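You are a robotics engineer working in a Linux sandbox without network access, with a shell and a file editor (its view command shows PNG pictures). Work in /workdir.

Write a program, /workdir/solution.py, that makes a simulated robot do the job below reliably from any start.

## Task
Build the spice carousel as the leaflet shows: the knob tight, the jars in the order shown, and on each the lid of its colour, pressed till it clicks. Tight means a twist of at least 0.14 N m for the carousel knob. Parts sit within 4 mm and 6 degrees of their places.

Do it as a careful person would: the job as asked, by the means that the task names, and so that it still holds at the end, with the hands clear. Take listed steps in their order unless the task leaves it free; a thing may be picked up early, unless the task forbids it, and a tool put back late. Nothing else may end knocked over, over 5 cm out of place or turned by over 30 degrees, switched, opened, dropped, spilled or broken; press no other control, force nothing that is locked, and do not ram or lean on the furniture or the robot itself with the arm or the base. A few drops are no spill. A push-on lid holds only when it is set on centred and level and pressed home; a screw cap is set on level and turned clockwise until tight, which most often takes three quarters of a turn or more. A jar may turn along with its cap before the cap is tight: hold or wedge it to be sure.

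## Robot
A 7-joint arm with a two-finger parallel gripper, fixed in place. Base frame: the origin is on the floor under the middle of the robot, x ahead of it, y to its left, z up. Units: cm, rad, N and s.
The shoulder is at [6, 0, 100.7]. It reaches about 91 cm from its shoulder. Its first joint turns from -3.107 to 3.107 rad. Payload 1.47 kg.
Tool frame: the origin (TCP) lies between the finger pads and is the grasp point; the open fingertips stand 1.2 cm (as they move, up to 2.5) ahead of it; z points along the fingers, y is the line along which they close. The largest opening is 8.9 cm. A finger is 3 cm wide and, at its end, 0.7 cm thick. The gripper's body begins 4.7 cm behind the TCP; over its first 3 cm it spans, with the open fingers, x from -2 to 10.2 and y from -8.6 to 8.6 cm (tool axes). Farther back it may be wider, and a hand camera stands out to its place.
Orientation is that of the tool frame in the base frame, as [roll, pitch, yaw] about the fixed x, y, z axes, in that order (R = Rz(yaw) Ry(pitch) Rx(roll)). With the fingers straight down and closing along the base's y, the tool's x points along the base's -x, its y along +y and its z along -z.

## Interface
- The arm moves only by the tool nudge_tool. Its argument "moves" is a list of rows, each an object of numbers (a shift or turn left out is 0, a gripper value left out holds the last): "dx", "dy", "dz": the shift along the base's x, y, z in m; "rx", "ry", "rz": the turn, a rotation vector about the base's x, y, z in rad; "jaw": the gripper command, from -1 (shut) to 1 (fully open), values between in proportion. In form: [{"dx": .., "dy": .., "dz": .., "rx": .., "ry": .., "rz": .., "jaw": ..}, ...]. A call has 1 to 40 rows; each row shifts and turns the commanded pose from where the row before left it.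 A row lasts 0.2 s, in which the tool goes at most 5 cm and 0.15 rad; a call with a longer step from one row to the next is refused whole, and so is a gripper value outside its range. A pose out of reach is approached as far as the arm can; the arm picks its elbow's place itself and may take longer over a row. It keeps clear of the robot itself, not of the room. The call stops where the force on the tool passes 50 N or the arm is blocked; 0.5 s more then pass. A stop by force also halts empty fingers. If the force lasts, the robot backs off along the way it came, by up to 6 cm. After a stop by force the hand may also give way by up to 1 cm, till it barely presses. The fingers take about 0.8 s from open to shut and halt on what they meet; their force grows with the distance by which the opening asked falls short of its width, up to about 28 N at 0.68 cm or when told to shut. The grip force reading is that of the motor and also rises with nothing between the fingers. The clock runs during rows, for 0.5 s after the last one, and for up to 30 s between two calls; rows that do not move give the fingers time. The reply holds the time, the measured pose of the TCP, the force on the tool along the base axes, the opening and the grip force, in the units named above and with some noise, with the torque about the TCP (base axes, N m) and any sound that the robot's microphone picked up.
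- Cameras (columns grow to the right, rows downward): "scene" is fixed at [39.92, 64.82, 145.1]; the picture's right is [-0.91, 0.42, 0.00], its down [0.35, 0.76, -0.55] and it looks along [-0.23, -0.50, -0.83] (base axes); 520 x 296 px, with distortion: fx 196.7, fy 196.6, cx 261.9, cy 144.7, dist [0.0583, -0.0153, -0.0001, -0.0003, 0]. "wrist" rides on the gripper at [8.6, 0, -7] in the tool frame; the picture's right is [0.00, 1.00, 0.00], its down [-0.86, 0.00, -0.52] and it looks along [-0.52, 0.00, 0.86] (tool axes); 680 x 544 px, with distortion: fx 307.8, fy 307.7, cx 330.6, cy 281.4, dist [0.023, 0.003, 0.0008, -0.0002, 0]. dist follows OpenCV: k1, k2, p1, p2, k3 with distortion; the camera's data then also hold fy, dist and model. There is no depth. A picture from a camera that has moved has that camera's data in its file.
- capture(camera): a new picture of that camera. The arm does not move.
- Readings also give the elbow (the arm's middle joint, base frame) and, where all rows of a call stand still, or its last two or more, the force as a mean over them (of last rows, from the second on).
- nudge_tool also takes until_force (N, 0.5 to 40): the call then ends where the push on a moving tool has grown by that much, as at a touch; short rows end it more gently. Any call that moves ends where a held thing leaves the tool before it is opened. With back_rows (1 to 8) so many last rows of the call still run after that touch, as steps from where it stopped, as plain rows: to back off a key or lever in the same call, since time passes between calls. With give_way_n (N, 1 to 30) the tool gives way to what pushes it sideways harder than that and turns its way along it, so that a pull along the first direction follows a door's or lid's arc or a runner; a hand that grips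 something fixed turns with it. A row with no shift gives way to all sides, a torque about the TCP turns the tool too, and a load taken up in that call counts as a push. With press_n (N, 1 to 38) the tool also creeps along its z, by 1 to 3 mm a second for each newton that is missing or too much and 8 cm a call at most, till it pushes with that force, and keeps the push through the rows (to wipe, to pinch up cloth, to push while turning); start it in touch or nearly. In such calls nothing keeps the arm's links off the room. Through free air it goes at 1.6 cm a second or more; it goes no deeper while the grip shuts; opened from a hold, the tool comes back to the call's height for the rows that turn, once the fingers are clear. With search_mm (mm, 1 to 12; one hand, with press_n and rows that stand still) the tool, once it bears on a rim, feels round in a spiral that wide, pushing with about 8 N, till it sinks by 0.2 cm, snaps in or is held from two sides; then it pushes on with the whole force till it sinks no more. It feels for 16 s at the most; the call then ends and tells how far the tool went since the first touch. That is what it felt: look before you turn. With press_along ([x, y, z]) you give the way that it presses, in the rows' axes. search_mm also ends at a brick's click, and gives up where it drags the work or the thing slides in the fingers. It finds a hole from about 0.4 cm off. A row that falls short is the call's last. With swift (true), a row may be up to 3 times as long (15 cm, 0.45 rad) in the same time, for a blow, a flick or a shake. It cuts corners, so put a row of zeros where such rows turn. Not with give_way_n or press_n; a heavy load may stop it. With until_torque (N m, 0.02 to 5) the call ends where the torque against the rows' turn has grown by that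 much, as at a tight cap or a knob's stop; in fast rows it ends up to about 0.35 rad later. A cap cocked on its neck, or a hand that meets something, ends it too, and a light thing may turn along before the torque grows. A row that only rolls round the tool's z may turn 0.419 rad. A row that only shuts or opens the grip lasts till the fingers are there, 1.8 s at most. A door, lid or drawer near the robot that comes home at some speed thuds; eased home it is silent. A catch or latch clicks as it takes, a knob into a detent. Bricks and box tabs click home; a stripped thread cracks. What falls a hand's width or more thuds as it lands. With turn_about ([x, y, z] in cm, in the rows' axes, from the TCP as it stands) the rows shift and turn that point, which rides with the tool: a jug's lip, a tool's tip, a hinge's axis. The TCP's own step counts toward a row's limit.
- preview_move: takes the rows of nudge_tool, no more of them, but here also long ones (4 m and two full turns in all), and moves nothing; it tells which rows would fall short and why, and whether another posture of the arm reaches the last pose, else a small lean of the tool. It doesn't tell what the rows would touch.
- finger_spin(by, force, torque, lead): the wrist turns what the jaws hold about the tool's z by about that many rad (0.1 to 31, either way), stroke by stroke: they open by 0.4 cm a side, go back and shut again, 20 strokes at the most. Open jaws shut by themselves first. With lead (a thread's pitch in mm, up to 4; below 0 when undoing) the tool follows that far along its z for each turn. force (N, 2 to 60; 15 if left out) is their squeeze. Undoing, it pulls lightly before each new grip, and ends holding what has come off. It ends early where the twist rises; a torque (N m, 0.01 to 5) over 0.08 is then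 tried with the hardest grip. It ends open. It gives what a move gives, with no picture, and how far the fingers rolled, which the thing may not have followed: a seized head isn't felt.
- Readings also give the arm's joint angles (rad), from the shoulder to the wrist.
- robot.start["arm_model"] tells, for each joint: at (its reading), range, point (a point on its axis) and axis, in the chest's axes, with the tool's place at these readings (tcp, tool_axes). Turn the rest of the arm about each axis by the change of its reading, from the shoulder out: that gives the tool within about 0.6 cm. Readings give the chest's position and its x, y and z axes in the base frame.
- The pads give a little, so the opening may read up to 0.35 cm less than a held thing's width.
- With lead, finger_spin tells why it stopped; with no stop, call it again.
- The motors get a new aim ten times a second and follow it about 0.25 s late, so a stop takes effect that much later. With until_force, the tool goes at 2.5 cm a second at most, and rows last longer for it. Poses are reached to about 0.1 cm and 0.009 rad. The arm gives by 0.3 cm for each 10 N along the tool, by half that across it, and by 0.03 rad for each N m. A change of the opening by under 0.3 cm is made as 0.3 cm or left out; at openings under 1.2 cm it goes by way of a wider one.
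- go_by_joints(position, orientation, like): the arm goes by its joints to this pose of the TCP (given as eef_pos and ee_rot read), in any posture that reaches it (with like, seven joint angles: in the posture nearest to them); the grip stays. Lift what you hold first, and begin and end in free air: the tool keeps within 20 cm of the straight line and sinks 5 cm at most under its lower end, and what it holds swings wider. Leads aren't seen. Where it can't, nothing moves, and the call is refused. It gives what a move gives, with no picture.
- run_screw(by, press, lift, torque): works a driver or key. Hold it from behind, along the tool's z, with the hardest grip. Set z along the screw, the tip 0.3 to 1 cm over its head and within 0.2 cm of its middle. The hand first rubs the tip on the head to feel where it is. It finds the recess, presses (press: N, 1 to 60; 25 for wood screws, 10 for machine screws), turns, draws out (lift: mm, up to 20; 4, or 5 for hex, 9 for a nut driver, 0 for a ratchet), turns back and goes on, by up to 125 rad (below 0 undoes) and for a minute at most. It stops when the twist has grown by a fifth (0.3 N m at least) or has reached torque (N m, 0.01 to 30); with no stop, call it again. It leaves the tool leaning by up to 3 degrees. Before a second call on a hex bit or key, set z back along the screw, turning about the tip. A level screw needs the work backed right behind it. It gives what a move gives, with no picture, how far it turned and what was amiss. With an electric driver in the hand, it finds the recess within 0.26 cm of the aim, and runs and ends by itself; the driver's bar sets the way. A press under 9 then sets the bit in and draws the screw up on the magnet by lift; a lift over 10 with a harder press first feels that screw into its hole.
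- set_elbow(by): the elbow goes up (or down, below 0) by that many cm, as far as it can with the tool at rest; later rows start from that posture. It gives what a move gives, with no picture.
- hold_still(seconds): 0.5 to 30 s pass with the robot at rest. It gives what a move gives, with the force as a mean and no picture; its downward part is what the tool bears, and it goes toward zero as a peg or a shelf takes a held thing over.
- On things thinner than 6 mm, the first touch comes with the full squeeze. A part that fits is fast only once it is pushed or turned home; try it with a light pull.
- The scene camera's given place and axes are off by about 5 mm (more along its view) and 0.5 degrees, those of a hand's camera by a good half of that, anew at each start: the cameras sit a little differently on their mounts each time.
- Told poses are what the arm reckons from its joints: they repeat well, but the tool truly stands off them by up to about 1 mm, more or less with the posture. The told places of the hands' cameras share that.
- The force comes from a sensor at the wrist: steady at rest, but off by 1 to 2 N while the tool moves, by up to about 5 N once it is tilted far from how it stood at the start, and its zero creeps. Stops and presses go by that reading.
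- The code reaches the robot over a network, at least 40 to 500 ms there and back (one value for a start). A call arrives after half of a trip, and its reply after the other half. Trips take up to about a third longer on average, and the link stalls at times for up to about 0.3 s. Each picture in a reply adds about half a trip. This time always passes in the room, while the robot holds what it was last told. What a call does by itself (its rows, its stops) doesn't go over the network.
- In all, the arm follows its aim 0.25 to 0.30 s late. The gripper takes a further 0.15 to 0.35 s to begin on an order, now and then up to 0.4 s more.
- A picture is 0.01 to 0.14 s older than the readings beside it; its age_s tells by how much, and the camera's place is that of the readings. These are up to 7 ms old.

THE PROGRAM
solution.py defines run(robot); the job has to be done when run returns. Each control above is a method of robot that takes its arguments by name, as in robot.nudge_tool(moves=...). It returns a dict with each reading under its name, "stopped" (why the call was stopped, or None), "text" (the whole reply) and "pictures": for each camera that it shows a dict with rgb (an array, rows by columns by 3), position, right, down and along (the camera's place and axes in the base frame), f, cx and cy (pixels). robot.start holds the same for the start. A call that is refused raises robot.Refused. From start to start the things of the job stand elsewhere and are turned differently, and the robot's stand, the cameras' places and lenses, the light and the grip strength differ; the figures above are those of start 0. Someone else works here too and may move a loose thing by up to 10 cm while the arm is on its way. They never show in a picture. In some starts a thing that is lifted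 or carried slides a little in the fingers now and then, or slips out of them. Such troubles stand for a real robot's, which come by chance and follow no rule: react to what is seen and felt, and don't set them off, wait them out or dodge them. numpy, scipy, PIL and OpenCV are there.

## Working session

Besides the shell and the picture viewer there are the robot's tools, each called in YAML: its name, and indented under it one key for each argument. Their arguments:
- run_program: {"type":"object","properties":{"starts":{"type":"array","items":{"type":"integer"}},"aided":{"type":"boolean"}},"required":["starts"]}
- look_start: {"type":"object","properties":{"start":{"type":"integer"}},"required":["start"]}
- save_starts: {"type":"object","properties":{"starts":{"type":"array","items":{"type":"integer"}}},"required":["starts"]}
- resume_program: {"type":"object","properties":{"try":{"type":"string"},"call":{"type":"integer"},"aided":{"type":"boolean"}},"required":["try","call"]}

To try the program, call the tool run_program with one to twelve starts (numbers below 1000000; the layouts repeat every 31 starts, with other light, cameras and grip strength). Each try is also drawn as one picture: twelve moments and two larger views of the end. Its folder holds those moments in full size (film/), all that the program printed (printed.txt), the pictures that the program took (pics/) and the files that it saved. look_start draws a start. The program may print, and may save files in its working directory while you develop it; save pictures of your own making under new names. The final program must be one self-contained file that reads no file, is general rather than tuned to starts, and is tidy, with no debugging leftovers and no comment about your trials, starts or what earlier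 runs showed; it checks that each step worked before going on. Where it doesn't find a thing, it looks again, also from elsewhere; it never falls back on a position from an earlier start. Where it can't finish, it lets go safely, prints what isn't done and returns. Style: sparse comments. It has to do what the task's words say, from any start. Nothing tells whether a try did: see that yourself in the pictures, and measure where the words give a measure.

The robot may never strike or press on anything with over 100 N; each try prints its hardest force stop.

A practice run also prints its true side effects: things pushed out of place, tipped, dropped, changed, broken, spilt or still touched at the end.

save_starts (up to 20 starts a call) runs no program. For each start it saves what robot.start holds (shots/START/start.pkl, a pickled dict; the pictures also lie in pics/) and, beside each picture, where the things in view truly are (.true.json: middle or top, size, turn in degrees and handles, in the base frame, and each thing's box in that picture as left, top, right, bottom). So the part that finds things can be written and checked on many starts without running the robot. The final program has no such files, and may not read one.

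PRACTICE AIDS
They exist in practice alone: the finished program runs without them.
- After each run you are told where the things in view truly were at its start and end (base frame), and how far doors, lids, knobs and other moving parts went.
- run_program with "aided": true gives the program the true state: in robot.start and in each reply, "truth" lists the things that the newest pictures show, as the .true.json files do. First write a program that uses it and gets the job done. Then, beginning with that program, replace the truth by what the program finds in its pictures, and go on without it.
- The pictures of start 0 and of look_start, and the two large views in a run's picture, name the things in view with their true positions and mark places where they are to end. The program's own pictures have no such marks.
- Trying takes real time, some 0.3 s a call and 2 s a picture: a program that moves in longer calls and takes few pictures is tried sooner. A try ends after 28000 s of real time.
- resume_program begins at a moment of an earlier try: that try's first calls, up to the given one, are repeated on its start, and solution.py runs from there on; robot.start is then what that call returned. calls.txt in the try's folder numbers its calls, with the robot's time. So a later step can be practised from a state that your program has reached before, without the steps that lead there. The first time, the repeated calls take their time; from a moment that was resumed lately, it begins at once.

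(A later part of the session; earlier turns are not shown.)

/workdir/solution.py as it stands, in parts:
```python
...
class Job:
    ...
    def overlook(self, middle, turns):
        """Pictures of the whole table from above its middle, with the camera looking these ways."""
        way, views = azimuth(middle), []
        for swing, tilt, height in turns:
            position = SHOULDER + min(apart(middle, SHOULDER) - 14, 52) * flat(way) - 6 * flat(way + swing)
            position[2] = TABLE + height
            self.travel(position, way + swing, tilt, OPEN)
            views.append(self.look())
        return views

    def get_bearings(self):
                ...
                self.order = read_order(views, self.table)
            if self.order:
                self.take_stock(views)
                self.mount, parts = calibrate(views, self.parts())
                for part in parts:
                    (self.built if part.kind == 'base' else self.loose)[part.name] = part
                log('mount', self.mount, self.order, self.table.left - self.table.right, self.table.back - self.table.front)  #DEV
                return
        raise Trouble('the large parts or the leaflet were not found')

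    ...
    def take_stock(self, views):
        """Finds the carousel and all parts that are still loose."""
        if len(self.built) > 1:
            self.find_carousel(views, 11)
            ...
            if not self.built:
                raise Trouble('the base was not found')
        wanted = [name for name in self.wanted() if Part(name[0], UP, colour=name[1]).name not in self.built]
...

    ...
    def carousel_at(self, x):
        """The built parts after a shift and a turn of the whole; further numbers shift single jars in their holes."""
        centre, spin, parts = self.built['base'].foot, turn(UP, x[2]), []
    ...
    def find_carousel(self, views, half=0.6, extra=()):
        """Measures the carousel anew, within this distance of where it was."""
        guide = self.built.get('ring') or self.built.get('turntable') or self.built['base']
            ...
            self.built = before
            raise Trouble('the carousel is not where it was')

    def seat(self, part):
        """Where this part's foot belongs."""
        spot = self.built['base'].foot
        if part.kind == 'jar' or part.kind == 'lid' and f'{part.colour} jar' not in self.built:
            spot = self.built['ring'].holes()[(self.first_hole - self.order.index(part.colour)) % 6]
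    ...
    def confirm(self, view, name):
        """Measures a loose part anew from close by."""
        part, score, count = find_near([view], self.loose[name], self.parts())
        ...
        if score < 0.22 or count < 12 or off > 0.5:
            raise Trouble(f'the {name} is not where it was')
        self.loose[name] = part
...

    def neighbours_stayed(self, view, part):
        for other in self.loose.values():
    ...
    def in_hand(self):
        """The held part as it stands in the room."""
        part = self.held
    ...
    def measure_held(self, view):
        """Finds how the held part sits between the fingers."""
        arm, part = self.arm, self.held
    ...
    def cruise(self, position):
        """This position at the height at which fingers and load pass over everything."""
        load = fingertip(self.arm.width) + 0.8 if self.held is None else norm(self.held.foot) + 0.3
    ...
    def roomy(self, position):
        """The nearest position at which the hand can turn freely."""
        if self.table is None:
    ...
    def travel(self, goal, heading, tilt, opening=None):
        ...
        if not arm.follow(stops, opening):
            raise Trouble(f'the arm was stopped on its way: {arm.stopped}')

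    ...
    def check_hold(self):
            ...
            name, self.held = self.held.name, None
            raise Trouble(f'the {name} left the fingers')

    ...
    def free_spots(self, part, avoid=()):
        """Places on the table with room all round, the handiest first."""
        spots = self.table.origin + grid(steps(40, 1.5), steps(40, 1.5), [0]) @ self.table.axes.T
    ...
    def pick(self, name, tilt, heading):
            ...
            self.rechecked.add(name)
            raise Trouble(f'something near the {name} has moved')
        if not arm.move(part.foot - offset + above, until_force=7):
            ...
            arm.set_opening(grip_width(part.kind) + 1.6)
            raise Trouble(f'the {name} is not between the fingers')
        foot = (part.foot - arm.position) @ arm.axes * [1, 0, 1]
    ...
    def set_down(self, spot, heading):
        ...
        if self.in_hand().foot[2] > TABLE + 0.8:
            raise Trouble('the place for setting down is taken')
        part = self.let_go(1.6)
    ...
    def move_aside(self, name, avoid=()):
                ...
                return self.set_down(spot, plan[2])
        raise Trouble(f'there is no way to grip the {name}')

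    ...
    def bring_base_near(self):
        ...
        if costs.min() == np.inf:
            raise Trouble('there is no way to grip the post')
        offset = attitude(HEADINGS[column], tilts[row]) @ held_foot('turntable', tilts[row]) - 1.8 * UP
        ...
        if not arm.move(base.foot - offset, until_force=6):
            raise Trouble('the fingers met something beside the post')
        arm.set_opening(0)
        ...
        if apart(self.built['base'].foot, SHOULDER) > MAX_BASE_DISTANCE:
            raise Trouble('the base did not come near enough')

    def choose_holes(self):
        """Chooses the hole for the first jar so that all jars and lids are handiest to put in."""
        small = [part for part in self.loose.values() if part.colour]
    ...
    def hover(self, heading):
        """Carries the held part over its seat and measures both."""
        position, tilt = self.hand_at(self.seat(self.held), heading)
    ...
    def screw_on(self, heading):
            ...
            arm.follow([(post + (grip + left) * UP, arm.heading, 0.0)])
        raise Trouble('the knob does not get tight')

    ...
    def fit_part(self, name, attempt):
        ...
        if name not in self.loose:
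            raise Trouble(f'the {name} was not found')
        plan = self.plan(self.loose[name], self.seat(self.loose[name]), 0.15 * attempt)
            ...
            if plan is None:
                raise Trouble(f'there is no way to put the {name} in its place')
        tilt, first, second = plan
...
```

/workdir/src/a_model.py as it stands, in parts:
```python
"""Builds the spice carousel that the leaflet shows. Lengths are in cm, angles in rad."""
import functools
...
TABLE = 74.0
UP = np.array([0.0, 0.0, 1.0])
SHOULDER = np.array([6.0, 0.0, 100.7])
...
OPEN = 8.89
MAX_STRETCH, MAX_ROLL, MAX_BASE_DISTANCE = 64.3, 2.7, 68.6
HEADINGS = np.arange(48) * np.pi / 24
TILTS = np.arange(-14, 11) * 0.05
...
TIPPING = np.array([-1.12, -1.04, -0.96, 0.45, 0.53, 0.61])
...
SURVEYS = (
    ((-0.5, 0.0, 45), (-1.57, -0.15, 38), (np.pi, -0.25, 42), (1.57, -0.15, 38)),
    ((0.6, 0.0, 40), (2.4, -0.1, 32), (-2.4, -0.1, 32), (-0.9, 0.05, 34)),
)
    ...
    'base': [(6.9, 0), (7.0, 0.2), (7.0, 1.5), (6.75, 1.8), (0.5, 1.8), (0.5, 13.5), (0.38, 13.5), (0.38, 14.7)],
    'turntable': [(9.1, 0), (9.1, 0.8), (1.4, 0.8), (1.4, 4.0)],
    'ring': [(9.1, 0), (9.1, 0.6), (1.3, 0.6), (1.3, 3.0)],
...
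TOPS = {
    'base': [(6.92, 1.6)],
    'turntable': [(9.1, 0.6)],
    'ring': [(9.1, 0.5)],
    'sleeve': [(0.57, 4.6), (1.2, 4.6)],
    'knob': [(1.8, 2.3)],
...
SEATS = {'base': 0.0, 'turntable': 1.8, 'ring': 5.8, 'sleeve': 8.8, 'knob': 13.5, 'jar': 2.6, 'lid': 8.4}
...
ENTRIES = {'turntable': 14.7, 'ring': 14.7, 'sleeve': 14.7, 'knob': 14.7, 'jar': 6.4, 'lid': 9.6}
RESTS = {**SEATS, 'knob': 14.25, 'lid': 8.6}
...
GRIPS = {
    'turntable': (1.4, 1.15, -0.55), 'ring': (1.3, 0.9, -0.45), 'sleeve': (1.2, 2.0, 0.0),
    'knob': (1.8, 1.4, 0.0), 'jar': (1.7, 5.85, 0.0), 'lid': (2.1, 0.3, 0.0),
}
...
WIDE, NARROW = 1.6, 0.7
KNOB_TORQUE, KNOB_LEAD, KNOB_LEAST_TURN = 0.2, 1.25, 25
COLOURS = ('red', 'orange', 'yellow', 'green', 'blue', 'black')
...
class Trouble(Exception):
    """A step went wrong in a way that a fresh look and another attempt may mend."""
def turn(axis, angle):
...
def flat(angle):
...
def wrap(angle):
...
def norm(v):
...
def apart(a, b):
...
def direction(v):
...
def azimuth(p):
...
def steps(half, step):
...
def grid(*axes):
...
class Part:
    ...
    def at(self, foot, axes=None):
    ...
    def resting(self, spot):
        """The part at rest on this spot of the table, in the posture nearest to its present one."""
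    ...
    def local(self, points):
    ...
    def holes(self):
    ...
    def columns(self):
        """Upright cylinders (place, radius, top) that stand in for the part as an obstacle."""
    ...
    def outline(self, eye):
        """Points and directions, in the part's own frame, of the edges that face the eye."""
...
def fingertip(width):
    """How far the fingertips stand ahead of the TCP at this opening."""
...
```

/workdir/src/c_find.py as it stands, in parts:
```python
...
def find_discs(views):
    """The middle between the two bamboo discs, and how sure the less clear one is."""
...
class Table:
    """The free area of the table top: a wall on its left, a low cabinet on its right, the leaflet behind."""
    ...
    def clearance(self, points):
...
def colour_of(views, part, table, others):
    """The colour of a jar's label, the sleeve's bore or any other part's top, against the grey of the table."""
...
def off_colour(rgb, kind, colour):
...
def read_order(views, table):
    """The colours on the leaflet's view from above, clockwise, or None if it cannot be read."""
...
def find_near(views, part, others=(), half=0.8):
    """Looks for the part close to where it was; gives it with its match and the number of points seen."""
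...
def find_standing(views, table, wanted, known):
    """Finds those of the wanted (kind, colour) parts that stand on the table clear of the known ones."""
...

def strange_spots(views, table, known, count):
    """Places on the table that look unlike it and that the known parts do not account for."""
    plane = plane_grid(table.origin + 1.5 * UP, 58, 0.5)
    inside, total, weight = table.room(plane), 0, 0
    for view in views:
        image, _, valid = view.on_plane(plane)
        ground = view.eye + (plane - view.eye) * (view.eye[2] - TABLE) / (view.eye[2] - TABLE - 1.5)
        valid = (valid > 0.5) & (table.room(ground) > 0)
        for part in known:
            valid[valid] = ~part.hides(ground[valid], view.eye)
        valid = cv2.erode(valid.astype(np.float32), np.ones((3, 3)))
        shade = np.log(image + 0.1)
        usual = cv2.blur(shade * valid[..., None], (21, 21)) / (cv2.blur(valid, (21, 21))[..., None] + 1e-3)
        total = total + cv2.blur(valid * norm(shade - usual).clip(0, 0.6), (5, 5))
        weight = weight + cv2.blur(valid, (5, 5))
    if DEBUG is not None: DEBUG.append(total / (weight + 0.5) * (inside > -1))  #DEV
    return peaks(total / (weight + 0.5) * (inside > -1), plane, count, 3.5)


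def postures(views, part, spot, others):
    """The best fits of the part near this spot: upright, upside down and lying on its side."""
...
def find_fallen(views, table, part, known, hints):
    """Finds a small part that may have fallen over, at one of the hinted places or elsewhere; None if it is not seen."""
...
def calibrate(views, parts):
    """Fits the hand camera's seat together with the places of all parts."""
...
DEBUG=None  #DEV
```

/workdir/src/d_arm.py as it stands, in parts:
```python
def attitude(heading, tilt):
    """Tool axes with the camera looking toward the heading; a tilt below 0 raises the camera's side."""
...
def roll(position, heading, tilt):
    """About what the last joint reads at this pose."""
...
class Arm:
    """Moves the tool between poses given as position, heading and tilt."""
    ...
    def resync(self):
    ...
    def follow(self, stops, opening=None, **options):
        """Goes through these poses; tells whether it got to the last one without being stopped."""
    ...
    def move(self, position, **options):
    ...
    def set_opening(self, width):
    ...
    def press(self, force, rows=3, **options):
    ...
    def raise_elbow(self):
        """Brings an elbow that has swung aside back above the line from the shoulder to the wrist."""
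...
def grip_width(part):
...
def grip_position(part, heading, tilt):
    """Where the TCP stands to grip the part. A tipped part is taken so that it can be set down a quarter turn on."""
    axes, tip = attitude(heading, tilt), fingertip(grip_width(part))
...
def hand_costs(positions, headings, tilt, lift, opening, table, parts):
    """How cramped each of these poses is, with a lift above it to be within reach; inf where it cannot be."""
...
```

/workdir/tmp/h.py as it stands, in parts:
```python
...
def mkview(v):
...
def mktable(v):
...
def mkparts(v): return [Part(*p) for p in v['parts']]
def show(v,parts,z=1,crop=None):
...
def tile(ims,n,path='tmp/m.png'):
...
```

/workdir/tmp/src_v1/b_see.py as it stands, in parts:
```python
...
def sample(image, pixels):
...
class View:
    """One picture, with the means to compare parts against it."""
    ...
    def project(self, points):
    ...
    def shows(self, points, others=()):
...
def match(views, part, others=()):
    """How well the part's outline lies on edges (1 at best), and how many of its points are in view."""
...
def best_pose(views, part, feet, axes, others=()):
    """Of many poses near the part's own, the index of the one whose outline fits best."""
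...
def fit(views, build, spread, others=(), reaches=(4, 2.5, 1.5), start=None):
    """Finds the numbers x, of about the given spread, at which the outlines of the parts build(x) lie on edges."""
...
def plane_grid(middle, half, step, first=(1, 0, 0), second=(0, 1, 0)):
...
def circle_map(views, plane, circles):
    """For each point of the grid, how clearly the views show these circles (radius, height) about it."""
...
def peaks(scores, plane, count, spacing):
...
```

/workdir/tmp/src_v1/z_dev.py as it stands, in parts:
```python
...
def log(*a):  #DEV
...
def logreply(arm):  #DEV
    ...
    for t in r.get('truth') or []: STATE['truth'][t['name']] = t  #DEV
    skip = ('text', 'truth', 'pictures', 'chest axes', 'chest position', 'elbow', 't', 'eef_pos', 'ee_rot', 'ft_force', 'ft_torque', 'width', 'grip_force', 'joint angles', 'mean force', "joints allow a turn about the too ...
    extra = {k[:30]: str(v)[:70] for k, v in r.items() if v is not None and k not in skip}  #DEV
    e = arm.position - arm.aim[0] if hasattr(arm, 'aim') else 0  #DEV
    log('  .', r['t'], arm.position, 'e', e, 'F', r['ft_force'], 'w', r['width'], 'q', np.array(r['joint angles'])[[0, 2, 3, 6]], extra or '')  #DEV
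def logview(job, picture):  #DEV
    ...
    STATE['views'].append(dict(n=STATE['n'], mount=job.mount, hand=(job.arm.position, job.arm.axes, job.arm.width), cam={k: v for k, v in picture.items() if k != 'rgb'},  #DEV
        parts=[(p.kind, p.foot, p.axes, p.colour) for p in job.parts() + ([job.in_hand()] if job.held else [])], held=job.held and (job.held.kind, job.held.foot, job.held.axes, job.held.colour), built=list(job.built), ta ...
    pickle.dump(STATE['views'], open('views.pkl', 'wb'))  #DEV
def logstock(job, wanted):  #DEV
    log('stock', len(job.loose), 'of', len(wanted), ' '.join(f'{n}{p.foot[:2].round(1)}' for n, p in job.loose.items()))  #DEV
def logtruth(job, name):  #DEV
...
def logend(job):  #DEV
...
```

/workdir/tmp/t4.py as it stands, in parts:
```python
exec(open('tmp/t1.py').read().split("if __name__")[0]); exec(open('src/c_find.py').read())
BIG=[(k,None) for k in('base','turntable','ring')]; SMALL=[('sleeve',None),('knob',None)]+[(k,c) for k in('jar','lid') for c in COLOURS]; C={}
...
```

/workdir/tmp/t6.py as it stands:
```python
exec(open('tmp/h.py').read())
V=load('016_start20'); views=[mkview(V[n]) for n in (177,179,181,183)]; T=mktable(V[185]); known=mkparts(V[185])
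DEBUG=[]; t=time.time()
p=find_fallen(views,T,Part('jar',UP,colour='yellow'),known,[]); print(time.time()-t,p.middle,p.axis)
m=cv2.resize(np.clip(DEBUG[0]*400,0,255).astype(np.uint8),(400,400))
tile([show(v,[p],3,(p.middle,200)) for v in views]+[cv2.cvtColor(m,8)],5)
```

View /workdir/tmp/m.png

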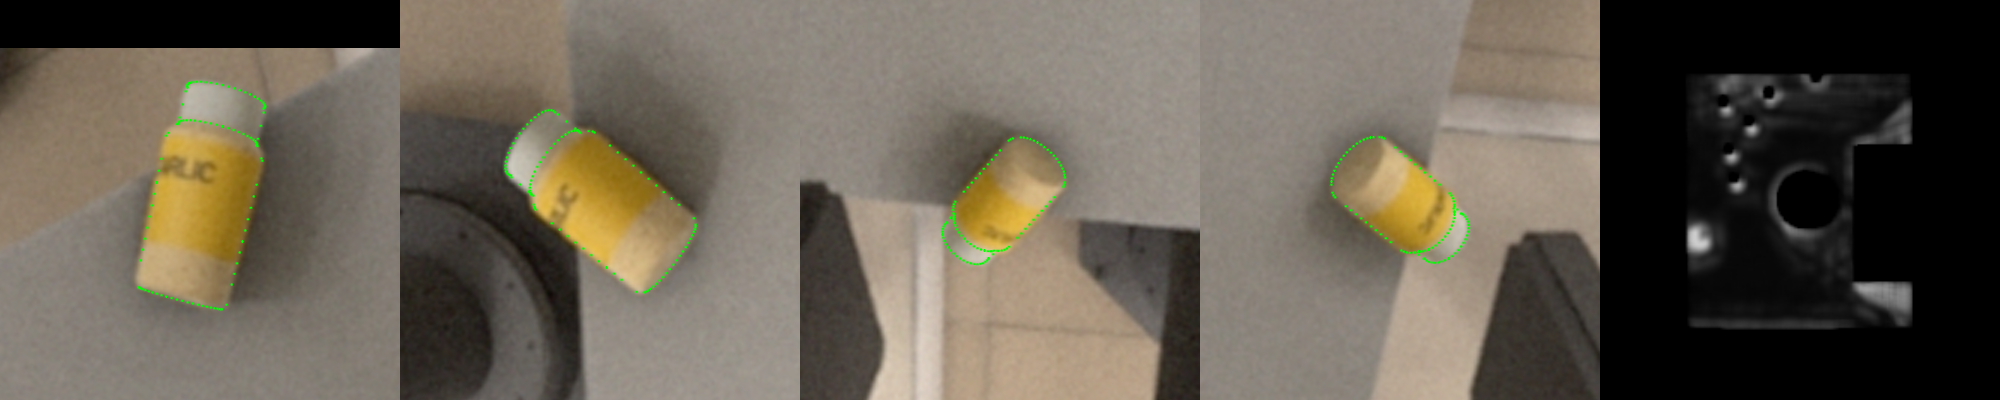

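```bash
cd /workdir; python - <<'E'
C='src/c_find.py'; s=open(C).read()
i=s.index('def strange_spots('); j=s.index('def postures(')
s=s[:i]+'''def strange_spots(views, table, known, count):
    """Places on the table with sharp edges that the known parts do not account for."""
    plane = plane_grid(table.origin, 58, 0.5)
    total = weight = 0
    for view in views:
        rays = (view.eye - plane) / (view.eye[2] - TABLE)
        ground = plane - 1.5 * rays
        valid = (table.room(plane) > 0.5) & (table.room(ground) > 0.5)
        for height in (5, 10, 15, 20, 25):
            valid &= table.clearance(ground + height * rays) > 0
        valid[valid] = view.shows(ground[valid], known)
        valid = cv2.erode(valid.astype(np.float32), np.ones((3, 3)))
        edges = sample(cv2.blur(norm(view.field) ** 2, (5, 5)), view.project(ground))
        total, weight = total + cv2.blur(valid * edges, (7, 7)), weight + cv2.blur(valid, (7, 7))
    if DEBUG is not None: DEBUG.append(total / (weight + 0.5))  #DEV
    return peaks(total / (weight + 0.5), plane, count, 3.5)


'''+s[j:]
open(C,'w').write(s)
E
cat > src/e_job.py <<'E'


class Scene:
    """What is known of the table, of the loose parts on it and of the carousel."""

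    def __init__(self, table, order):
        self.table, self.order = table, order
        self.loose, self.built = {}, {}
        self.first_hole = 0
        names = [(kind, None) for kind in ('turntable', 'ring', 'sleeve', 'knob')]
        names += [(kind, colour) for kind in ('jar', 'lid') for colour in order]
        self.needed = {part.name: part for part in (Part(kind, UP, colour=colour) for kind, colour in names)}

    def parts(self, *without):
        return [part for part in (*self.built.values(), *self.loose.values()) if part.name not in without]

    def seat(self, part):
        """Where this part's foot belongs."""
        spot = self.built['base'].foot
        if part.kind == 'lid':
            spot = self.built[f'{part.colour} jar'].foot
        elif part.kind == 'jar':
            spot = self.hole(part.colour, self.first_hole)
        return np.r_[spot[:2], TABLE + SEATS[part.kind]]

    def hole(self, colour, first):
        return self.built['ring'].holes()[(first - self.order.index(colour)) % 6]

    def mismatch(self, views, part):
        return off_colour(colour_of(views, part, self.table, self.parts()), part.kind, part.colour)

    def take_stock(self, views):
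        """Finds the carousel and all parts that are still loose, also those that have fallen over."""
        if len(self.built) > 1:
            self.find_carousel(views, 12)
        else:
            base = find_standing(views, self.table, [('base', None)], [])
            if not base:
                raise Trouble('the base was not found')
            self.built = {'base': base[0]}
        wanted = [part for name, part in self.needed.items() if name not in self.built]
        found = find_standing(views, self.table, [(part.kind, part.colour) for part in wanted], [*self.built.values()])
        found = {part.name: part for part in found}
        before, self.loose = self.loose, dict(found)
        if self.stocked:
            doubtful = [part for part in wanted if part.radius < 5 and not (
                part.name in found and part.name in before and norm(found[part.name].foot - before[part.name].foot) < 0.7)]
            for part in doubtful:
                self.loose.pop(part.name, None)
            for part in doubtful:
                hints = [known[part.name].middle for known in (found, before) if part.name in known]
                fallen = find_fallen(views, self.table, part, self.parts(), hints)
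                if fallen:
                    self.loose[part.name] = fallen
        self.stocked = True
        logstock(self, wanted)  #DEV
    stocked = False

    def carousel_at(self, x):
        """The built parts after a shift and a turn of the whole; further numbers shift single jars in their holes."""
        centre, spin, parts = self.built['base'].foot, turn(UP, x[2]), []
        for part in self.built.values():
            foot = centre + [x[0], x[1], 0] + spin @ (part.foot - centre)
            if part.colour and len(x) > 3:
                foot[:2] += x[3:].reshape(-1, 2)[COLOURS.index(part.colour)]
            parts.append(part.at(foot, spin @ part.axes))
        return parts

    def find_carousel(self, views, half=0.6, extra=()):
        """Measures the carousel anew, within this distance of where it was."""
        guide = start = self.built.get('ring') or self.built.get('turntable') or self.built['base']
        others = [*self.loose.values(), *extra] if half < 2 else []
        if half > 2:
            plane = plane_grid(guide.foot, half + 10, 0.16)
            scores = circle_map(views, plane, TOPS[guide.kind]) * (apart(plane, guide.foot) < half)
            start = guide.at(peaks(scores, plane, 1, 1)[0])
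        stack = [part.at(part.foot + start.foot - guide.foot) for part in self.built.values()]
        found = find_near(views, start, others + stack, min(half, 0.6))[0]
        x = np.r_[(found.foot - guide.foot)[:2], direction((found.axes @ guide.axes.T)[:, 0])]
        if half > 2:
            x = max((x + [0, 0, k * np.pi / 3] for k in range(6)), key=lambda y: self.likeness(views, self.carousel_at(y)))
        before, self.built = self.built, {part.name: part for part in self.carousel_at(x)}
        for name, part in self.built.items():
            if part.colour:
                self.built[name] = part.at(self.seat(part))
        y = fit(views, self.carousel_at, [0.3, 0.3, 0.05] + [0.05] * 12, others)
        self.built = {part.name: part for part in self.carousel_at(y)}
        score, count = match(views, self.built[guide.name], others + [*self.built.values()])
        log('carousel', self.built['base'].foot[:2], 'moved', (self.built['base'].foot - before['base'].foot)[:2], x[2] + y[2], 'score', score, count)  #DEV
        if score < 0.2 or count < 25:
            self.built = before
            raise Trouble('the carousel is not where it was')

    def likeness(self, views, stack):
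        """How well the pictures bear out the jars and lids of this carousel."""
        return sum(match(views, part, stack)[0] - 0.4 * off_colour(colour_of(views, part, self.table, stack), part.kind, part.colour)
                   for part in stack if part.colour)

    def confirm(self, view, name):
        """Measures a loose part anew from close by."""
        part, score, count = find_near([view], self.loose[name], self.parts())
        log('confirm', name, (part.foot - self.loose[name].foot)[:2], score, count, 'colour', self.mismatch([view], part))  #DEV
        if score < 0.22 or count < 12 or self.mismatch([view], part) > 0.5:
            raise Trouble(f'the {name} is not where it was')
        self.loose[name] = part
        return part

    def neighbours_stayed(self, view, part):
        for other in self.loose.values():
            if other.name != part.name and apart(other.middle, part.middle) < other.extent + 18:
                if len(view.edges(other, self.parts())[0]) > 0.6 * len(other.outline(view.eye)[0]):
                    if find_near([view], other, self.parts(), 0.4)[1] < 0.17:
                        log('neighbour', other.name)  #DEV
                        return False
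        return True

    def find_seated(self, views, name):
        """The named part if it shows in its place in the carousel, fastened or not."""
        part = self.built.get(name, self.needed[name])
        seat = self.seat(part)
        part, score, count = find_near(views, part.at(seat), self.parts(), 0.25)
        log('seated', name, (part.foot - seat)[:2], score, count, 'colour', self.mismatch(views, part))  #DEV
        coloured = part.kind in ('jar', 'sleeve') or self.mismatch(views, part) < 0.45
        return part if score > 0.24 and count > 20 and coloured and apart(part.foot, seat) < 0.45 else None

    def spare(self, part):
        return NARROW if part.upright and part.foot[2] > TABLE + 0.5 else WIDE

    def costs(self, part, tilt, headings=HEADINGS):
        """For each heading, how cramped it is to hold the part where it stands, in the carousel or on the table."""
        lift, others = 3, self.parts(part.name)
        if self.spare(part) == NARROW:
            lift, others = TABLE + ENTRIES[part.kind] + 1 - part.foot[2], self.parts(part.name, f'{part.colour} jar')
        return hand_costs(grip_position(part, headings, tilt), headings, tilt, lift, grip_width(part) + self.spare(part),
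                          self.table, others)

    def plan(self, part, noise):
        """Tilt, heading at the pick and heading at the seat for building this part in, or None."""
        seat = self.seat(part)
        tilts = np.zeros(1) if part.kind == 'knob' else TILTS
        pick, place = (np.array([self.costs(posed, tilt) for tilt in tilts]) for posed in (part, part.at(seat)))
        turning = HEADINGS[None, :] - HEADINGS[:, None]
        costs = pick[:, :, None] + place[:, None, :] + 0.02 * np.abs(wrap(turning))
        costs += 1.5 * (tilts[:, None, None] - GRIPS[part.kind][2]) ** 2 + noise(costs.shape)
        if part.kind == 'ring':
            costs += 0.1 * np.cos(6 * (direction(part.axes[:, 0]) + turning - azimuth(seat)))
        tilt, first, second = np.unravel_index(costs.argmin(), costs.shape)
        log('plan', part.name, costs.min(), 'tilt', tilts[tilt], wrap(HEADINGS[first] - azimuth(part.foot)), wrap(HEADINGS[second] - azimuth(seat)), pick[tilt, first], place[tilt, second])  #DEV
        return (tilts[tilt], HEADINGS[first], HEADINGS[second]) if costs.min() < np.inf else None

    def grips(self, part):
        """Ways (cost, tilt, heading) to lift the part off the table; those that turn a tipped one up cost least."""
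        options = []
        for tilt in TILTS if part.upright else np.r_[TIPPING, steps(0.2, 0.2) if part.lying else []]:
            headings = HEADINGS
            if part.lying:
                headings = direction(part.axis) + np.pi * np.array([tilt > 0] if abs(tilt) > 0.3 else [0, 1])
            extra = 1.5 * (tilt - GRIPS[part.kind][2]) ** 2 if part.upright else 1.5 * (abs(tilt) < 0.3)
            costs = self.costs(part, tilt, headings) + extra
            options += [(cost, tilt, heading) for cost, heading in zip(costs, headings) if cost < np.inf]
        return sorted(options)

    def free_spots(self, part, avoid):
        """Places on the table with room all round, the handiest first."""
        table = self.table
        spots = table.origin + grid(steps(40, 1.5), steps(40, 1.5), [0]) @ table.axes.T
        room = np.minimum(table.room(spots) + (1 if part.radius > 5 else -1), table.left - table.local(spots)[:, 1] - 5)
        for other in [*self.parts(part.name), *avoid]:
            room = np.minimum(room, apart(spots, other.middle) - (9.1 if other.kind == 'base' else other.extent))
        merit = np.minimum(room - part.extent, 7) - 0.5 * np.maximum(np.abs(apart(spots, SHOULDER) - 50) - 13, 0)
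        merit -= 0.02 * apart(spots, part.middle) + 100 * (room < part.extent + 1)
        return [spots[index] for index in np.argsort(-merit)[:120:6] if merit[index] > -50]

    def choose_holes(self):
        """Chooses the hole for the first jar so that all jars and lids are handiest to put in."""
        def by_tilt(part):
            return np.array([self.costs(part, tilt).min() for tilt in TILTS])

        small = [part for part in self.loose.values() if part.colour and part.upright]
        picks = {part.name: by_tilt(part) + 1.5 * TILTS ** 2 for part in small}
        places = {kind: [by_tilt(Part(kind, np.r_[hole[:2], TABLE + SEATS[kind]])) for hole in self.built['ring'].holes()]
                  for kind in ('jar', 'lid')}
        self.first_hole = min(range(6), key=lambda first: sum(
            min((picks[part.name] + places[part.kind][(first - self.order.index(part.colour)) % 6]).min(), 3)
            for part in small))


class Job:
    def __init__(self, robot):
        self.robot, self.arm = robot, Arm(robot)
        self.random = np.random.default_rng(0)
        self.mount = np.zeros(6)
        self.scene = self.held = None
        self.gap = self.rest_tilt = self.knob_turn = 0.0
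        self.fastened, self.done, self.rechecked = set(), set(), set()

    # Looking

    def look(self):
        picture = self.robot.capture(camera='wrist')['pictures']['wrist']
        logview(self, picture)  #DEV
        return View(picture, self.mount, (self.arm.position, self.arm.axes, self.arm.width))

    def overlook(self, middle, turns):
        """Pictures of the whole table from above its middle, with the camera looking these ways."""
        way, views = azimuth(middle), []
        for swing, tilt, height in turns:
            position = SHOULDER + min(apart(middle, SHOULDER) - 14, 52) * flat(way) - 6 * flat(way + swing)
            position[2] = TABLE + height
            self.travel(position, way + swing, tilt, OPEN)
            views.append(self.look())
        return views

    def find_workplace(self):
        """The middle between the two bamboo discs."""
        arm, start = self.arm, self.robot.start['pictures']
        views = [View(start['scene']), View(start['wrist'], hand=(arm.position, arm.axes, arm.width))]
        middle, sure = find_discs(views)
        if sure[0] < 0.2:
            middle = SHOULDER + 60 * flat(0.3)
        for swing in (-1.6, -0.6, 0.6, 1.6):
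            position = SHOULDER + 40 * flat(azimuth(middle))
            position[2] = TABLE + 40
            drift = azimuth(position) - azimuth(arm.position)
            arm.follow([(position, arm.heading + drift, 0.0), (position, azimuth(middle) + swing, 0.0)], OPEN)
            arm.raise_elbow()
            views += [self.look(), View(self.robot.capture(camera='scene')['pictures']['scene'])]
            middle, sure = find_discs(views)
            if sure[1] > 0.35:
                break
        return middle

    def get_bearings(self):
        """Finds the table, reads the leaflet, and finds all parts while fitting the camera's seat to them."""
        middle, views = self.find_workplace(), []
        for turns in SURVEYS:
            views += self.overlook(middle, turns)
            large = find_standing(views, Table(views, middle), [('base', None), ('turntable', None), ('ring', None)], [])
            if len(large) < 3:
                continue
            self.mount, _ = calibrate(views, large)
            table = Table(views, middle)
            order = read_order(views, table)
            if order:
                scene = self.scene = Scene(table, order)
                scene.take_stock(views)
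                self.mount, parts = calibrate(views, scene.parts())
                for part in parts:
                    (scene.built if part.kind == 'base' else scene.loose)[part.name] = part
                log('mount', self.mount, order, table.left - table.right, table.back - table.front)  #DEV
                return
        raise Trouble('the large parts or the leaflet were not found')

    def survey(self, name):
        """Looks over the table for everything, and from more sides if the named part does not show."""
        scene, views = self.scene, []
        for turns in SURVEYS:
            views += self.overlook(scene.table.origin, turns)
            seated = scene.find_seated(views, name)
            if seated and seated.radius > 5:
                scene.built.setdefault(name, seated)
            elif not seated and name not in self.fastened:
                scene.built.pop(name, None)
            scene.take_stock(views)
            if name not in scene.built and name not in scene.loose:
                seated = scene.find_seated(views, name)
                if seated:
                    scene.built[name] = seated
            if name in scene.built or name in scene.loose:
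                return

    def in_hand(self):
        """The held part as it stands in the room."""
        part = self.held
        return part.at(self.arm.position + self.arm.axes @ part.foot, self.arm.axes @ part.axes)

    def measure_held(self, view):
        """Finds how the held part sits between the fingers."""
        arm, part = self.arm, self.held
        pivot = np.array([0, 0, fingertip(arm.width) - 0.7])

        def shifted(x):
            pitch = turn((0, 1, 0), x[..., 2])
            return pivot + x[..., [0, 3, 1]] + pitch @ (part.foot - pivot), pitch @ part.axes

        def build(x):
            foot, axes = shifted(x)
            return [part.at(arm.position + arm.axes @ foot, arm.axes @ axes @ turn(UP, x[4]))]

        trials = grid(steps(1.2, 0.1), steps(1.2, 0.1), steps(0.3, 0.05), [0], [0])
        feet, axes = shifted(trials)
        slid = trials[best_pose([view], self.in_hand(), arm.position + feet @ arm.axes.T, arm.axes @ axes)]
        spread = [0.3, 0.3, 0.05, 0.1, 0.1 if part.kind == 'ring' else 1e-4]
        options = [fit([view], build, spread, reaches=(7, 4, 2.5, 1.5), start=x) for x in (np.zeros(5), slid)]
        scores = [match([view], build(x)[0])[0] for x in options]
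        x = options[int(scores[1] > 1.15 * scores[0] + 0.02)]
        log('held', part.name, x, scores, options[1][:3])  #DEV
        foot, axes = shifted(x)
        self.held = part.at(foot, axes @ turn(UP, x[4]))

    # Moving

    def cruise(self, position):
        """This position at the height at which fingers and load pass over everything."""
        load = fingertip(self.arm.width) + 0.8
        if self.held:
            load = norm(self.held.foot) + (0.3 if self.in_hand().upright else 2.5)
        return np.r_[position[:2], TABLE + load + (18.2 if self.scene and 'knob' in self.scene.built else 16.2)]

    def roomy(self, position):
        """The nearest position at which the hand can turn freely."""
        if self.scene is None:
            return position
        table = self.scene.table
        ahead, aside, height = table.local(position)
        return table.origin + table.axes @ [min(ahead, table.back - 5), min(aside, table.left - 16), height]

    def travel(self, goal, heading, tilt, opening=None):
        """Goes up, across with the hand hanging fairly straight, and down to the goal."""
        arm = self.arm
        if not self.held:
            arm.raise_elbow()
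        leave, arrive = (np.r_[p[:2], max(p[2], self.cruise(p)[2])] for p in (arm.aim[0], goal))
        before, after = np.clip([arm.tilt, tilt], -0.7, 0.5)
        stops = [(leave, arm.heading, arm.tilt), (leave, arm.heading, before)] * int(leave[2] > arm.aim[0][2] + 0.3)
        for point, way, lean in ((leave, arm.heading, before), (arrive, heading, after)):
            inner = self.roomy(point)
            if apart(inner, point) > 1:
                spare = roll(inner, way, lean)
                stops.append((inner, way + spare - np.clip(spare, -MAX_ROLL, MAX_ROLL), lean))
        stops += [(arrive, heading, after), (arrive, heading, tilt), (goal, heading, tilt)]
        if not arm.follow(stops, opening):
            self.check_hold()
            raise Trouble(f'the arm was stopped on its way: {arm.stopped}')

    def rise(self):
        position = self.cruise(self.arm.aim[0])
        if position[2] > self.arm.aim[0][2]:
            self.arm.move(position)

    def holding(self):
        return self.held is not None and abs(self.arm.width - self.gap) < 1.0

    def check_hold(self):
        if self.held and not self.holding():
            name, self.held = self.held.name, None
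            raise Trouble(f'the {name} left the fingers')

    def upright_tilt(self):
        return np.arctan2(-self.held.axis[0], -self.held.axis[2])

    # Handling

    def pick(self, name, tilt, heading):
        arm, scene = self.arm, self.scene
        part = scene.loose[name]
        width, spare = grip_width(part), scene.spare(part)

        def approach(over):
            way = heading + part.lying * wrap(2 * (direction(part.axis) - heading)) / 2
            position = grip_position(part, way, tilt)
            if over:
                fingers = fingertip(width) * np.cos(tilt) + 1.5 * abs(np.sin(tilt))
                position[2] = max(top for _, _, top in part.columns()) + 2 + fingers
            arm.resync()
            if not arm.follow([(position, way, tilt)], until_force=6):
                raise Trouble(f'the fingers met something on their way to the {name}')

        self.travel(self.cruise(grip_position(part, heading, tilt)), heading, tilt, width + spare)
        view = self.look()
        part = scene.confirm(view, name)
        if name not in self.rechecked and not scene.neighbours_stayed(view, part):
            self.rechecked.add(name)
            raise Trouble(f'something near the {name} has moved')
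        approach(over=True)
        part = scene.confirm(self.look(), name)
        approach(over=False)
        arm.set_opening(0)
        log('grip', name, arm.width, tilt)  #DEV
        if abs(arm.width - width) > 0.45:
            arm.set_opening(width + spare)
            raise Trouble(f'the {name} is not between the fingers')
        del scene.loose[name]
        self.held = part.at((part.foot - arm.position) @ arm.axes * [1, 0, 1], arm.axes.T @ part.axes)
        self.gap = arm.width
        self.rest_tilt = tilt - np.sign(tilt) * np.pi / 2 * (not part.upright and abs(tilt) > 0.3)
        from_wall = scene.table.left - scene.table.local(part.middle)[1] - part.extent
        arm.move(arm.aim[0] + 1.5 * UP + np.clip(from_wall - 1, -1, 0) * scene.table.axes[:, 1])
        self.check_hold()

    def let_go(self, spare):
        part, self.held = self.in_hand(), None
        self.arm.set_opening(self.gap + spare + 0.05)
        return part

    def rest_pose(self, spot, heading, tilt):
        """The position at which the hand sets the held part down on this spot, and the part as it then rests."""
        axes = attitude(heading, tilt)
        rest = self.held.at(spot, axes @ self.held.axes).resting(spot)
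        return rest.middle - axes @ self.held.middle, rest

    def set_down(self, spot, heading):
        arm, tilt = self.arm, self.rest_tilt
        position, rest = self.rest_pose(spot, heading, tilt)
        self.travel(self.cruise(position), heading, tilt)
        self.check_hold()
        self.measure_held(self.look())
        if rest.upright:
            tilt = np.clip(self.upright_tilt(), TIPPING[0] - 0.05, TIPPING[-1] + 0.05)
        position, rest = self.rest_pose(spot, heading, tilt)
        arm.follow([(position + 9 * UP, heading, tilt)])
        arm.move(position - 0.5 * UP, until_force=3)
        self.check_hold()
        log('set down', self.held.name, arm.position - position, arm.stopped)  #DEV
        if arm.position[2] > position[2] + 1.0:
            raise Trouble('the place for setting down is taken')
        self.scene.loose[rest.name] = self.let_go(WIDE).resting(spot)
        self.rise()

    def set_aside(self, avoid=()):
        """Sets the held part down where there is room and, if it is then still tipped, a way to turn it up."""
        scene, tilt = self.scene, self.rest_tilt
        for spot in scene.free_spots(self.in_hand(), avoid):
            positions, rests = zip(*(self.rest_pose(spot, heading, tilt) for heading in HEADINGS))
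            costs = hand_costs(np.array(positions), HEADINGS, tilt, 12, round(self.gap, 1) + WIDE, scene.table, scene.parts())
            for index in np.argsort(costs)[:(costs < 1.5).sum()]:
                if rests[index].upright or min(scene.grips(rests[index]), default=[9])[0] < 1:
                    log('aside', spot, tilt, wrap(HEADINGS[index] - azimuth(spot)), costs[index])  #DEV
                    return self.set_down(spot, HEADINGS[index])
        raise Trouble(f'there is no room to set the {self.held.name} down')

    def move_aside(self, name, avoid=()):
        """Moves a part to a free spot, a tipped one turned a quarter if possible; if it is hemmed in, a neighbour."""
        scene = self.scene
        target = scene.loose[name]
        for part in sorted(scene.loose.values(), key=lambda other: apart(other.middle, target.middle) - other.extent):
            grips = scene.grips(part) if apart(part.middle, target.middle) - part.extent < 10 else []
            if grips:
                cost, tilt, heading = min(grips, key=lambda grip: grip[0] + 0.05 * self.random.random())
                log('move aside', part.name, part.axis, cost, tilt, wrap(heading - azimuth(part.middle)))  #DEV
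                self.pick(part.name, tilt, heading)
                return self.set_aside([*avoid, target] if part is not target else avoid)
        raise Trouble(f'there is no way to grip the {name}')

    def make_room(self):
        """Clears the turntable's place, and slides the base nearer if the hand could not stand upright over it."""
        scene = self.scene
        base = scene.built['base']
        goal, excess = base.foot, apart(base.foot, SHOULDER) - MAX_BASE_DISTANCE
        if excess > 0:
            goals = base.foot + np.vstack([length * flat(azimuth(base.foot) + np.pi + steps(1.2, 0.1))
                                           for length in np.arange(0.5, excess + 3, 0.25)])
            goals = goals[apart(goals, SHOULDER) < MAX_BASE_DISTANCE - 0.5]
            crowding = sum(apart(goals, part.middle) < part.extent + (7.5 if part.radius > 5 else 9.6)
                           for part in scene.loose.values())
            goal = goals[(crowding + 0.2 * apart(goals, base.foot)).argmin()]
        for part in list(scene.loose.values()):
            if part.radius < 5 and apart(part.middle, goal) < part.extent + (9.6 if excess > 0 else 9.0):
                self.move_aside(part.name, [base.at(goal)])
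        if excess > 0:
            self.slide_base(goal)

    def slide_base(self, goal):
        """Draws the base over the table by the foot of its post."""
        arm, scene = self.arm, self.scene
        base, tilts = scene.built['base'], TILTS[TILTS < -0.45]
        post = Part('turntable', SEATS['turntable'] * UP)
        costs = np.array([sum(
            hand_costs(place + grip_position(post, HEADINGS, tilt), HEADINGS, tilt, 14, 3, scene.table,
                       [*scene.loose.values(), base.at(place)]) for place in (base.foot, goal)) for tilt in tilts])
        if costs.min() == np.inf:
            raise Trouble('there is no way to grip the post')
        row, column = np.unravel_index(costs.argmin(), costs.shape)
        offset = grip_position(post, HEADINGS[column], tilts[row])
        self.travel(self.cruise(base.foot + offset), HEADINGS[column], tilts[row], 4)
        scene.find_carousel([self.look()])
        if not arm.move(scene.built['base'].foot + offset, until_force=6):
            raise Trouble('the fingers met something beside the post')
        arm.set_opening(0)
        arm.move(goal + offset, until_force=25)
        arm.set_opening(4)
        scene.built['base'] = base.at(np.r_[(arm.position - offset)[:2], TABLE])
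        self.rise()
        scene.find_carousel([self.look()], 3)
        if apart(scene.built['base'].foot, SHOULDER) > MAX_BASE_DISTANCE:
            raise Trouble('the base did not come near enough')

    # Building

    def over_seat(self, heading, height):
        """The pose that holds the part upright over its seat with its foot this high above the table."""
        tilt = self.upright_tilt()
        foot = np.r_[self.scene.seat(self.held)[:2], TABLE + height]
        return foot - attitude(heading, tilt) @ self.held.foot, heading, tilt

    def hover(self, heading):
        """Carries the held part over its seat and measures both."""
        position, _, tilt = self.over_seat(heading, 0)
        self.travel(self.cruise(position), heading, tilt)
        self.check_hold()
        view = self.look()
        self.measure_held(view)
        if self.held.radius < 5:
            self.scene.find_carousel([view], extra=[self.in_hand()])
        if self.held.kind == 'knob' and (abs(self.upright_tilt()) > 0.06 or abs(self.held.middle[0]) > 0.35):
            raise Trouble('the knob sits askew in the fingers')
        if abs(self.upright_tilt() - self.rest_tilt) > 0.15:
            raise Trouble(f'the {self.held.name} has turned in the fingers')

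    def lower(self, heading):
        """Lowers the held part until it bears on its seat, feeling for the way in if it catches on a rim."""
        arm, name = self.arm, self.held.name
        entry, rest = ENTRIES[self.held.kind], RESTS[self.held.kind]
        height = max(self.in_hand().foot[2] - TABLE, entry + 2)
        arm.follow([self.over_seat(heading, height), self.over_seat(heading, entry + 1.6)])
        self.check_hold()
        arm.resync()
        arm.follow([self.over_seat(heading, entry + 0.8), self.over_seat(heading, rest - 0.4)], until_force=4)
        if not arm.stopped and arm.move(arm.aim[0] - 0.5 * UP, until_force=3) and arm.reply['ft_force'][2] < 3:
            self.check_hold()
            raise Trouble(f'there is nothing under the {name}')
        for attempt in range(5):
            self.check_hold()
            if attempt and self.in_hand().foot[2] > TABLE + rest + 0.35:
                self.measure_held(self.look())
            log('lowered', name, self.in_hand().foot - [*self.scene.seat(self.held)[:2], TABLE + rest], arm.reply['ft_force'])  #DEV
            if self.in_hand().foot[2] < TABLE + rest + 0.35:
                return
            if attempt < 4:
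                arm.press(7, search_mm=4)
        raise Trouble(f'the {name} does not go down to its seat')

    def snap_on(self, name):
        """Presses the lid in the fingers until it clicks."""
        for force in (26, 34):
            self.arm.press(force, rows=4)
            log('pressed', force, self.arm.heard, self.arm.position, self.arm.reply.get('mean force'))  #DEV
            if 'snap' in self.arm.heard or 'click' in self.arm.heard:
                return self.fastened.add(name)
        raise Trouble(f'the {name} did not click')

    def screw_on(self):
        """Turns the knob between the fingers down the stud until it is tight."""
        arm, knob = self.arm, self.scene.built['knob']
        for _ in range(10):
            rolled, stiff = arm.spin(by=12, force=15, torque=KNOB_TORQUE, lead=KNOB_LEAD)
            self.knob_turn += rolled
            log('spin', rolled, arm.stopped, arm.position - knob.foot)  #DEV
            if stiff and self.knob_turn > KNOB_LEAST_TURN:
                self.fastened.add('knob')
                self.rise()
                return arm.follow([(arm.aim[0], arm.heading + arm.joints[6] / 2, 0.0)])
            if stiff:
                arm.spin(by=-self.knob_turn - 2, force=15, lead=-KNOB_LEAD)
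                self.knob_turn = 0.0
            left = max(RESTS['knob'] - SEATS['knob'] - 0.1 * KNOB_LEAD * self.knob_turn / (2 * np.pi), 0)
            arm.follow([(grip_position(knob, arm.heading, 0.0) + left * UP, arm.heading, 0.0)])
        raise Trouble('the knob does not get tight')

    def put_in(self, name, attempt):
        """Takes a loose part, turning it up first if it has fallen over, and sets it on its seat."""
        scene = self.scene
        for _ in range(6):
            if name not in scene.loose:
                raise Trouble(f'the {name} was not found')
            part = scene.loose[name]
            plan = part.upright and scene.plan(part, lambda shape: 0.1 * attempt * self.random.random(shape))
            if plan:
                break
            self.move_aside(name)
        else:
            raise Trouble(f'there is no way to put the {name} in its place')
        tilt, first, second = plan
        self.pick(name, tilt, first)
        self.hover(second)
        self.arm.heard = ''
        self.lower(second)
        seat = scene.seat(part)
        if part.kind == 'lid':
            self.snap_on(name)
        if part.kind == 'knob':
            self.held, self.knob_turn = None, 0.0
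            scene.built[name] = Part('knob', seat)
            return self.screw_on()
        scene.built[name] = part.at(seat, turn(UP, direction(self.let_go(NARROW).axes[:, 0])))
        self.rise()

    def fasten(self, name):
        """Goes back to a knob or a lid that sits in its place but is not fast yet."""
        arm, scene = self.arm, self.scene
        part = scene.built[name]
        tilts = np.zeros(1) if part.kind == 'knob' else TILTS
        costs = np.array([scene.costs(part, tilt) + 1.5 * tilt ** 2 for tilt in tilts])
        if costs.min() == np.inf:
            raise Trouble(f'there is no way to grip the {name}')
        row, column = np.unravel_index(costs.argmin(), costs.shape)
        heading, tilt = HEADINGS[column], tilts[row]
        self.travel(self.cruise(grip_position(part, heading, tilt)), heading, tilt, grip_width(part) + NARROW)
        scene.find_carousel([self.look()])
        position = grip_position(scene.built[name], heading, tilt) + (RESTS[part.kind] - SEATS[part.kind]) * UP
        if not arm.move(position, until_force=6):
            raise Trouble(f'the fingers met something on their way to the {name}')
        if part.kind == 'knob':
            return self.screw_on()
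        arm.set_opening(0)
        arm.heard = ''
        try:
            self.snap_on(name)
        finally:
            arm.set_opening(grip_width(part) + NARROW)
            self.rise()

    def step(self, name, attempt):
        scene = self.scene
        kind = scene.needed[name].kind
        if name not in scene.built:
            if kind == 'turntable':
                self.make_room()
            if kind == 'jar' and not any(part.colour for part in scene.built.values()):
                scene.choose_holes()
            self.put_in(name, attempt)
        elif kind in ('knob', 'lid') and name not in self.fastened:
            self.fasten(name)
        else:
            return
        view = self.look()
        scene.find_carousel([view])
        if not scene.find_seated([view], name):
            raise Trouble(f'the {name} does not show in its place')

    def free_hand(self):
        if self.holding():
            self.rise()
            self.set_aside()
        self.held = None
        self.rise()

    def build(self):
        self.get_bearings()
        for name in self.scene.needed:
            for attempt in range(ATTEMPTS):
                try:
                    if attempt:
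                        self.free_hand()
                        self.survey(name)
                    self.step(name, attempt)
                    break
                except Trouble as trouble:
                    log('TROUBLE', name, trouble)  #DEV
                    if attempt == ATTEMPTS - 1:
                        raise
            self.done.add(name)
        self.inspect()

    def inspect(self):
        """Takes the hand well clear and checks that every part is still in its place."""
        scene = self.scene
        views = self.overlook(scene.table.origin, SURVEYS[1])
        scene.find_carousel(views, 12)
        for name, part in scene.built.items():
            if part.kind in ('ring', 'knob', 'lid') and not scene.find_seated(views, name):
                self.done.discard(name)
                raise Trouble(f'the {name} does not show in its place')

    def give_up(self, reason):
        try:
            self.free_hand()
        except Trouble:
            self.arm.set_opening(OPEN)
        left = [name for name in self.scene.needed if name not in self.done] if self.scene else ['everything']
        print(f'Stopped because {reason}. Not done: {", ".join(left)}.')


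def run(robot):
    job = Job(robot)
    try:
        job.build()
    except Trouble as trouble:
        job.give_up(trouble)
    logend(job)  #DEV
E
python - <<'E'
def sub(path, old, new):
    s=open(path).read(); assert s.count(old)==1, (path, s.count(old), old[:60]); open(path,'w').write(s.replace(old,new))
sub('/workdir/src/a_model.py',"KNOB_TORQUE, KNOB_LEAD","ATTEMPTS = 6\nKNOB_TORQUE, KNOB_LEAD")
Z='/workdir/src/z_dev.py'
s=open(Z).read()
s=s.replace("for p in job.parts() + (","for p in (job.scene.parts() if job.scene else []) + (").replace("built=list(job.built), table=job.table and vars(job.table)","built=job.scene and list(job.scene.built), table=job.scene and vars(job.scene.table), order=job.scene and job.scene.order, first=job.scene and job.scene.first_hole")
s=s.replace("np.array(r['joint angles'])[[0, 2, 3, 6]]","np.array(r['joint angles'])").replace("f'{n}{p.foot[:2].round(1)}'","f'{n}{p.middle[:2].round(1)}' + ('' if p.upright else str(p.axis))")
open(Z,'w').write(s)
E
sed -i 's/Part(.jar.,UP,colour=.yellow.),known,\[\])/Part("jar",UP,colour="yellow"),known,[])/; s/\*400,0/*1500,0/' tmp/t6.py; python tmp/t6.py | tail -3; grep -h 'mount\|holes' runs/016_start20/log.txt
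```

```text
11 mount [ 0.23 -0.11 -0.34  0.   -0.   -0.  ] ['red', 'black', 'blue', 'orange', 'green', 'yellow'] 75.40 48.60
97 holes [3.85 3.34 3.3  3.29 3.55 4.73]Traceback (most recent call last):
  File "/workdir/tmp/t6.py", line 4, in <module>
    p=find_fallen(views,T,Part("jar",UP,colour="yellow"),known,[]); print(time.time()-t,p.middle,p.axis)
                                                                                        ^^^^^^^^
AttributeError: 'NoneType' object has no attribute 'middle'
```

View /workdir/tmp/m.png

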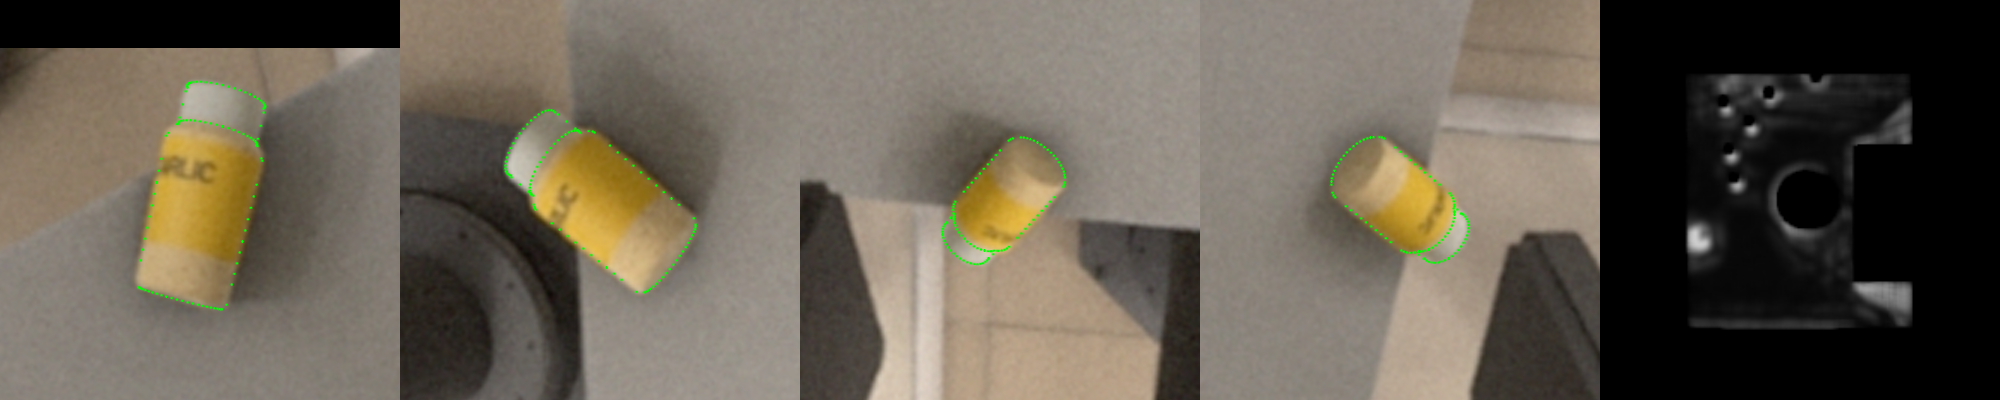

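```bash
cd /workdir; cat > tmp/t7.py <<'E'
exec(open('tmp/h.py').read())
V=load('016_start20'); views=[mkview(V[n]) for n in (177,179,181,183)]; T=mktable(V[185]); known=mkparts(V[185])
DEBUG=[]
print(np.array(strange_spots(views,T,known,6)), DEBUG[0].max())
m=cv2.resize(np.clip(DEBUG[0]/DEBUG[0].max()*255,0,255).astype(np.uint8),(680,544))
tile([cv2.cvtColor(m,8)]+[cv2.cvtColor((norm(v.field)**2*255).clip(0,255).astype(np.uint8),8) for v in views[:2]],3)
E
python tmp/t7.py
```

```text
[[ 58.45 -14.28  74.  ]
 [ 50.95 -20.27  74.  ]
 [ 52.45  -5.78  74.  ]
 [ 53.95   2.72  74.  ]
 [ 64.45 -23.27  74.  ]
 [ 43.45  15.22  74.  ]] 0.22766496
```

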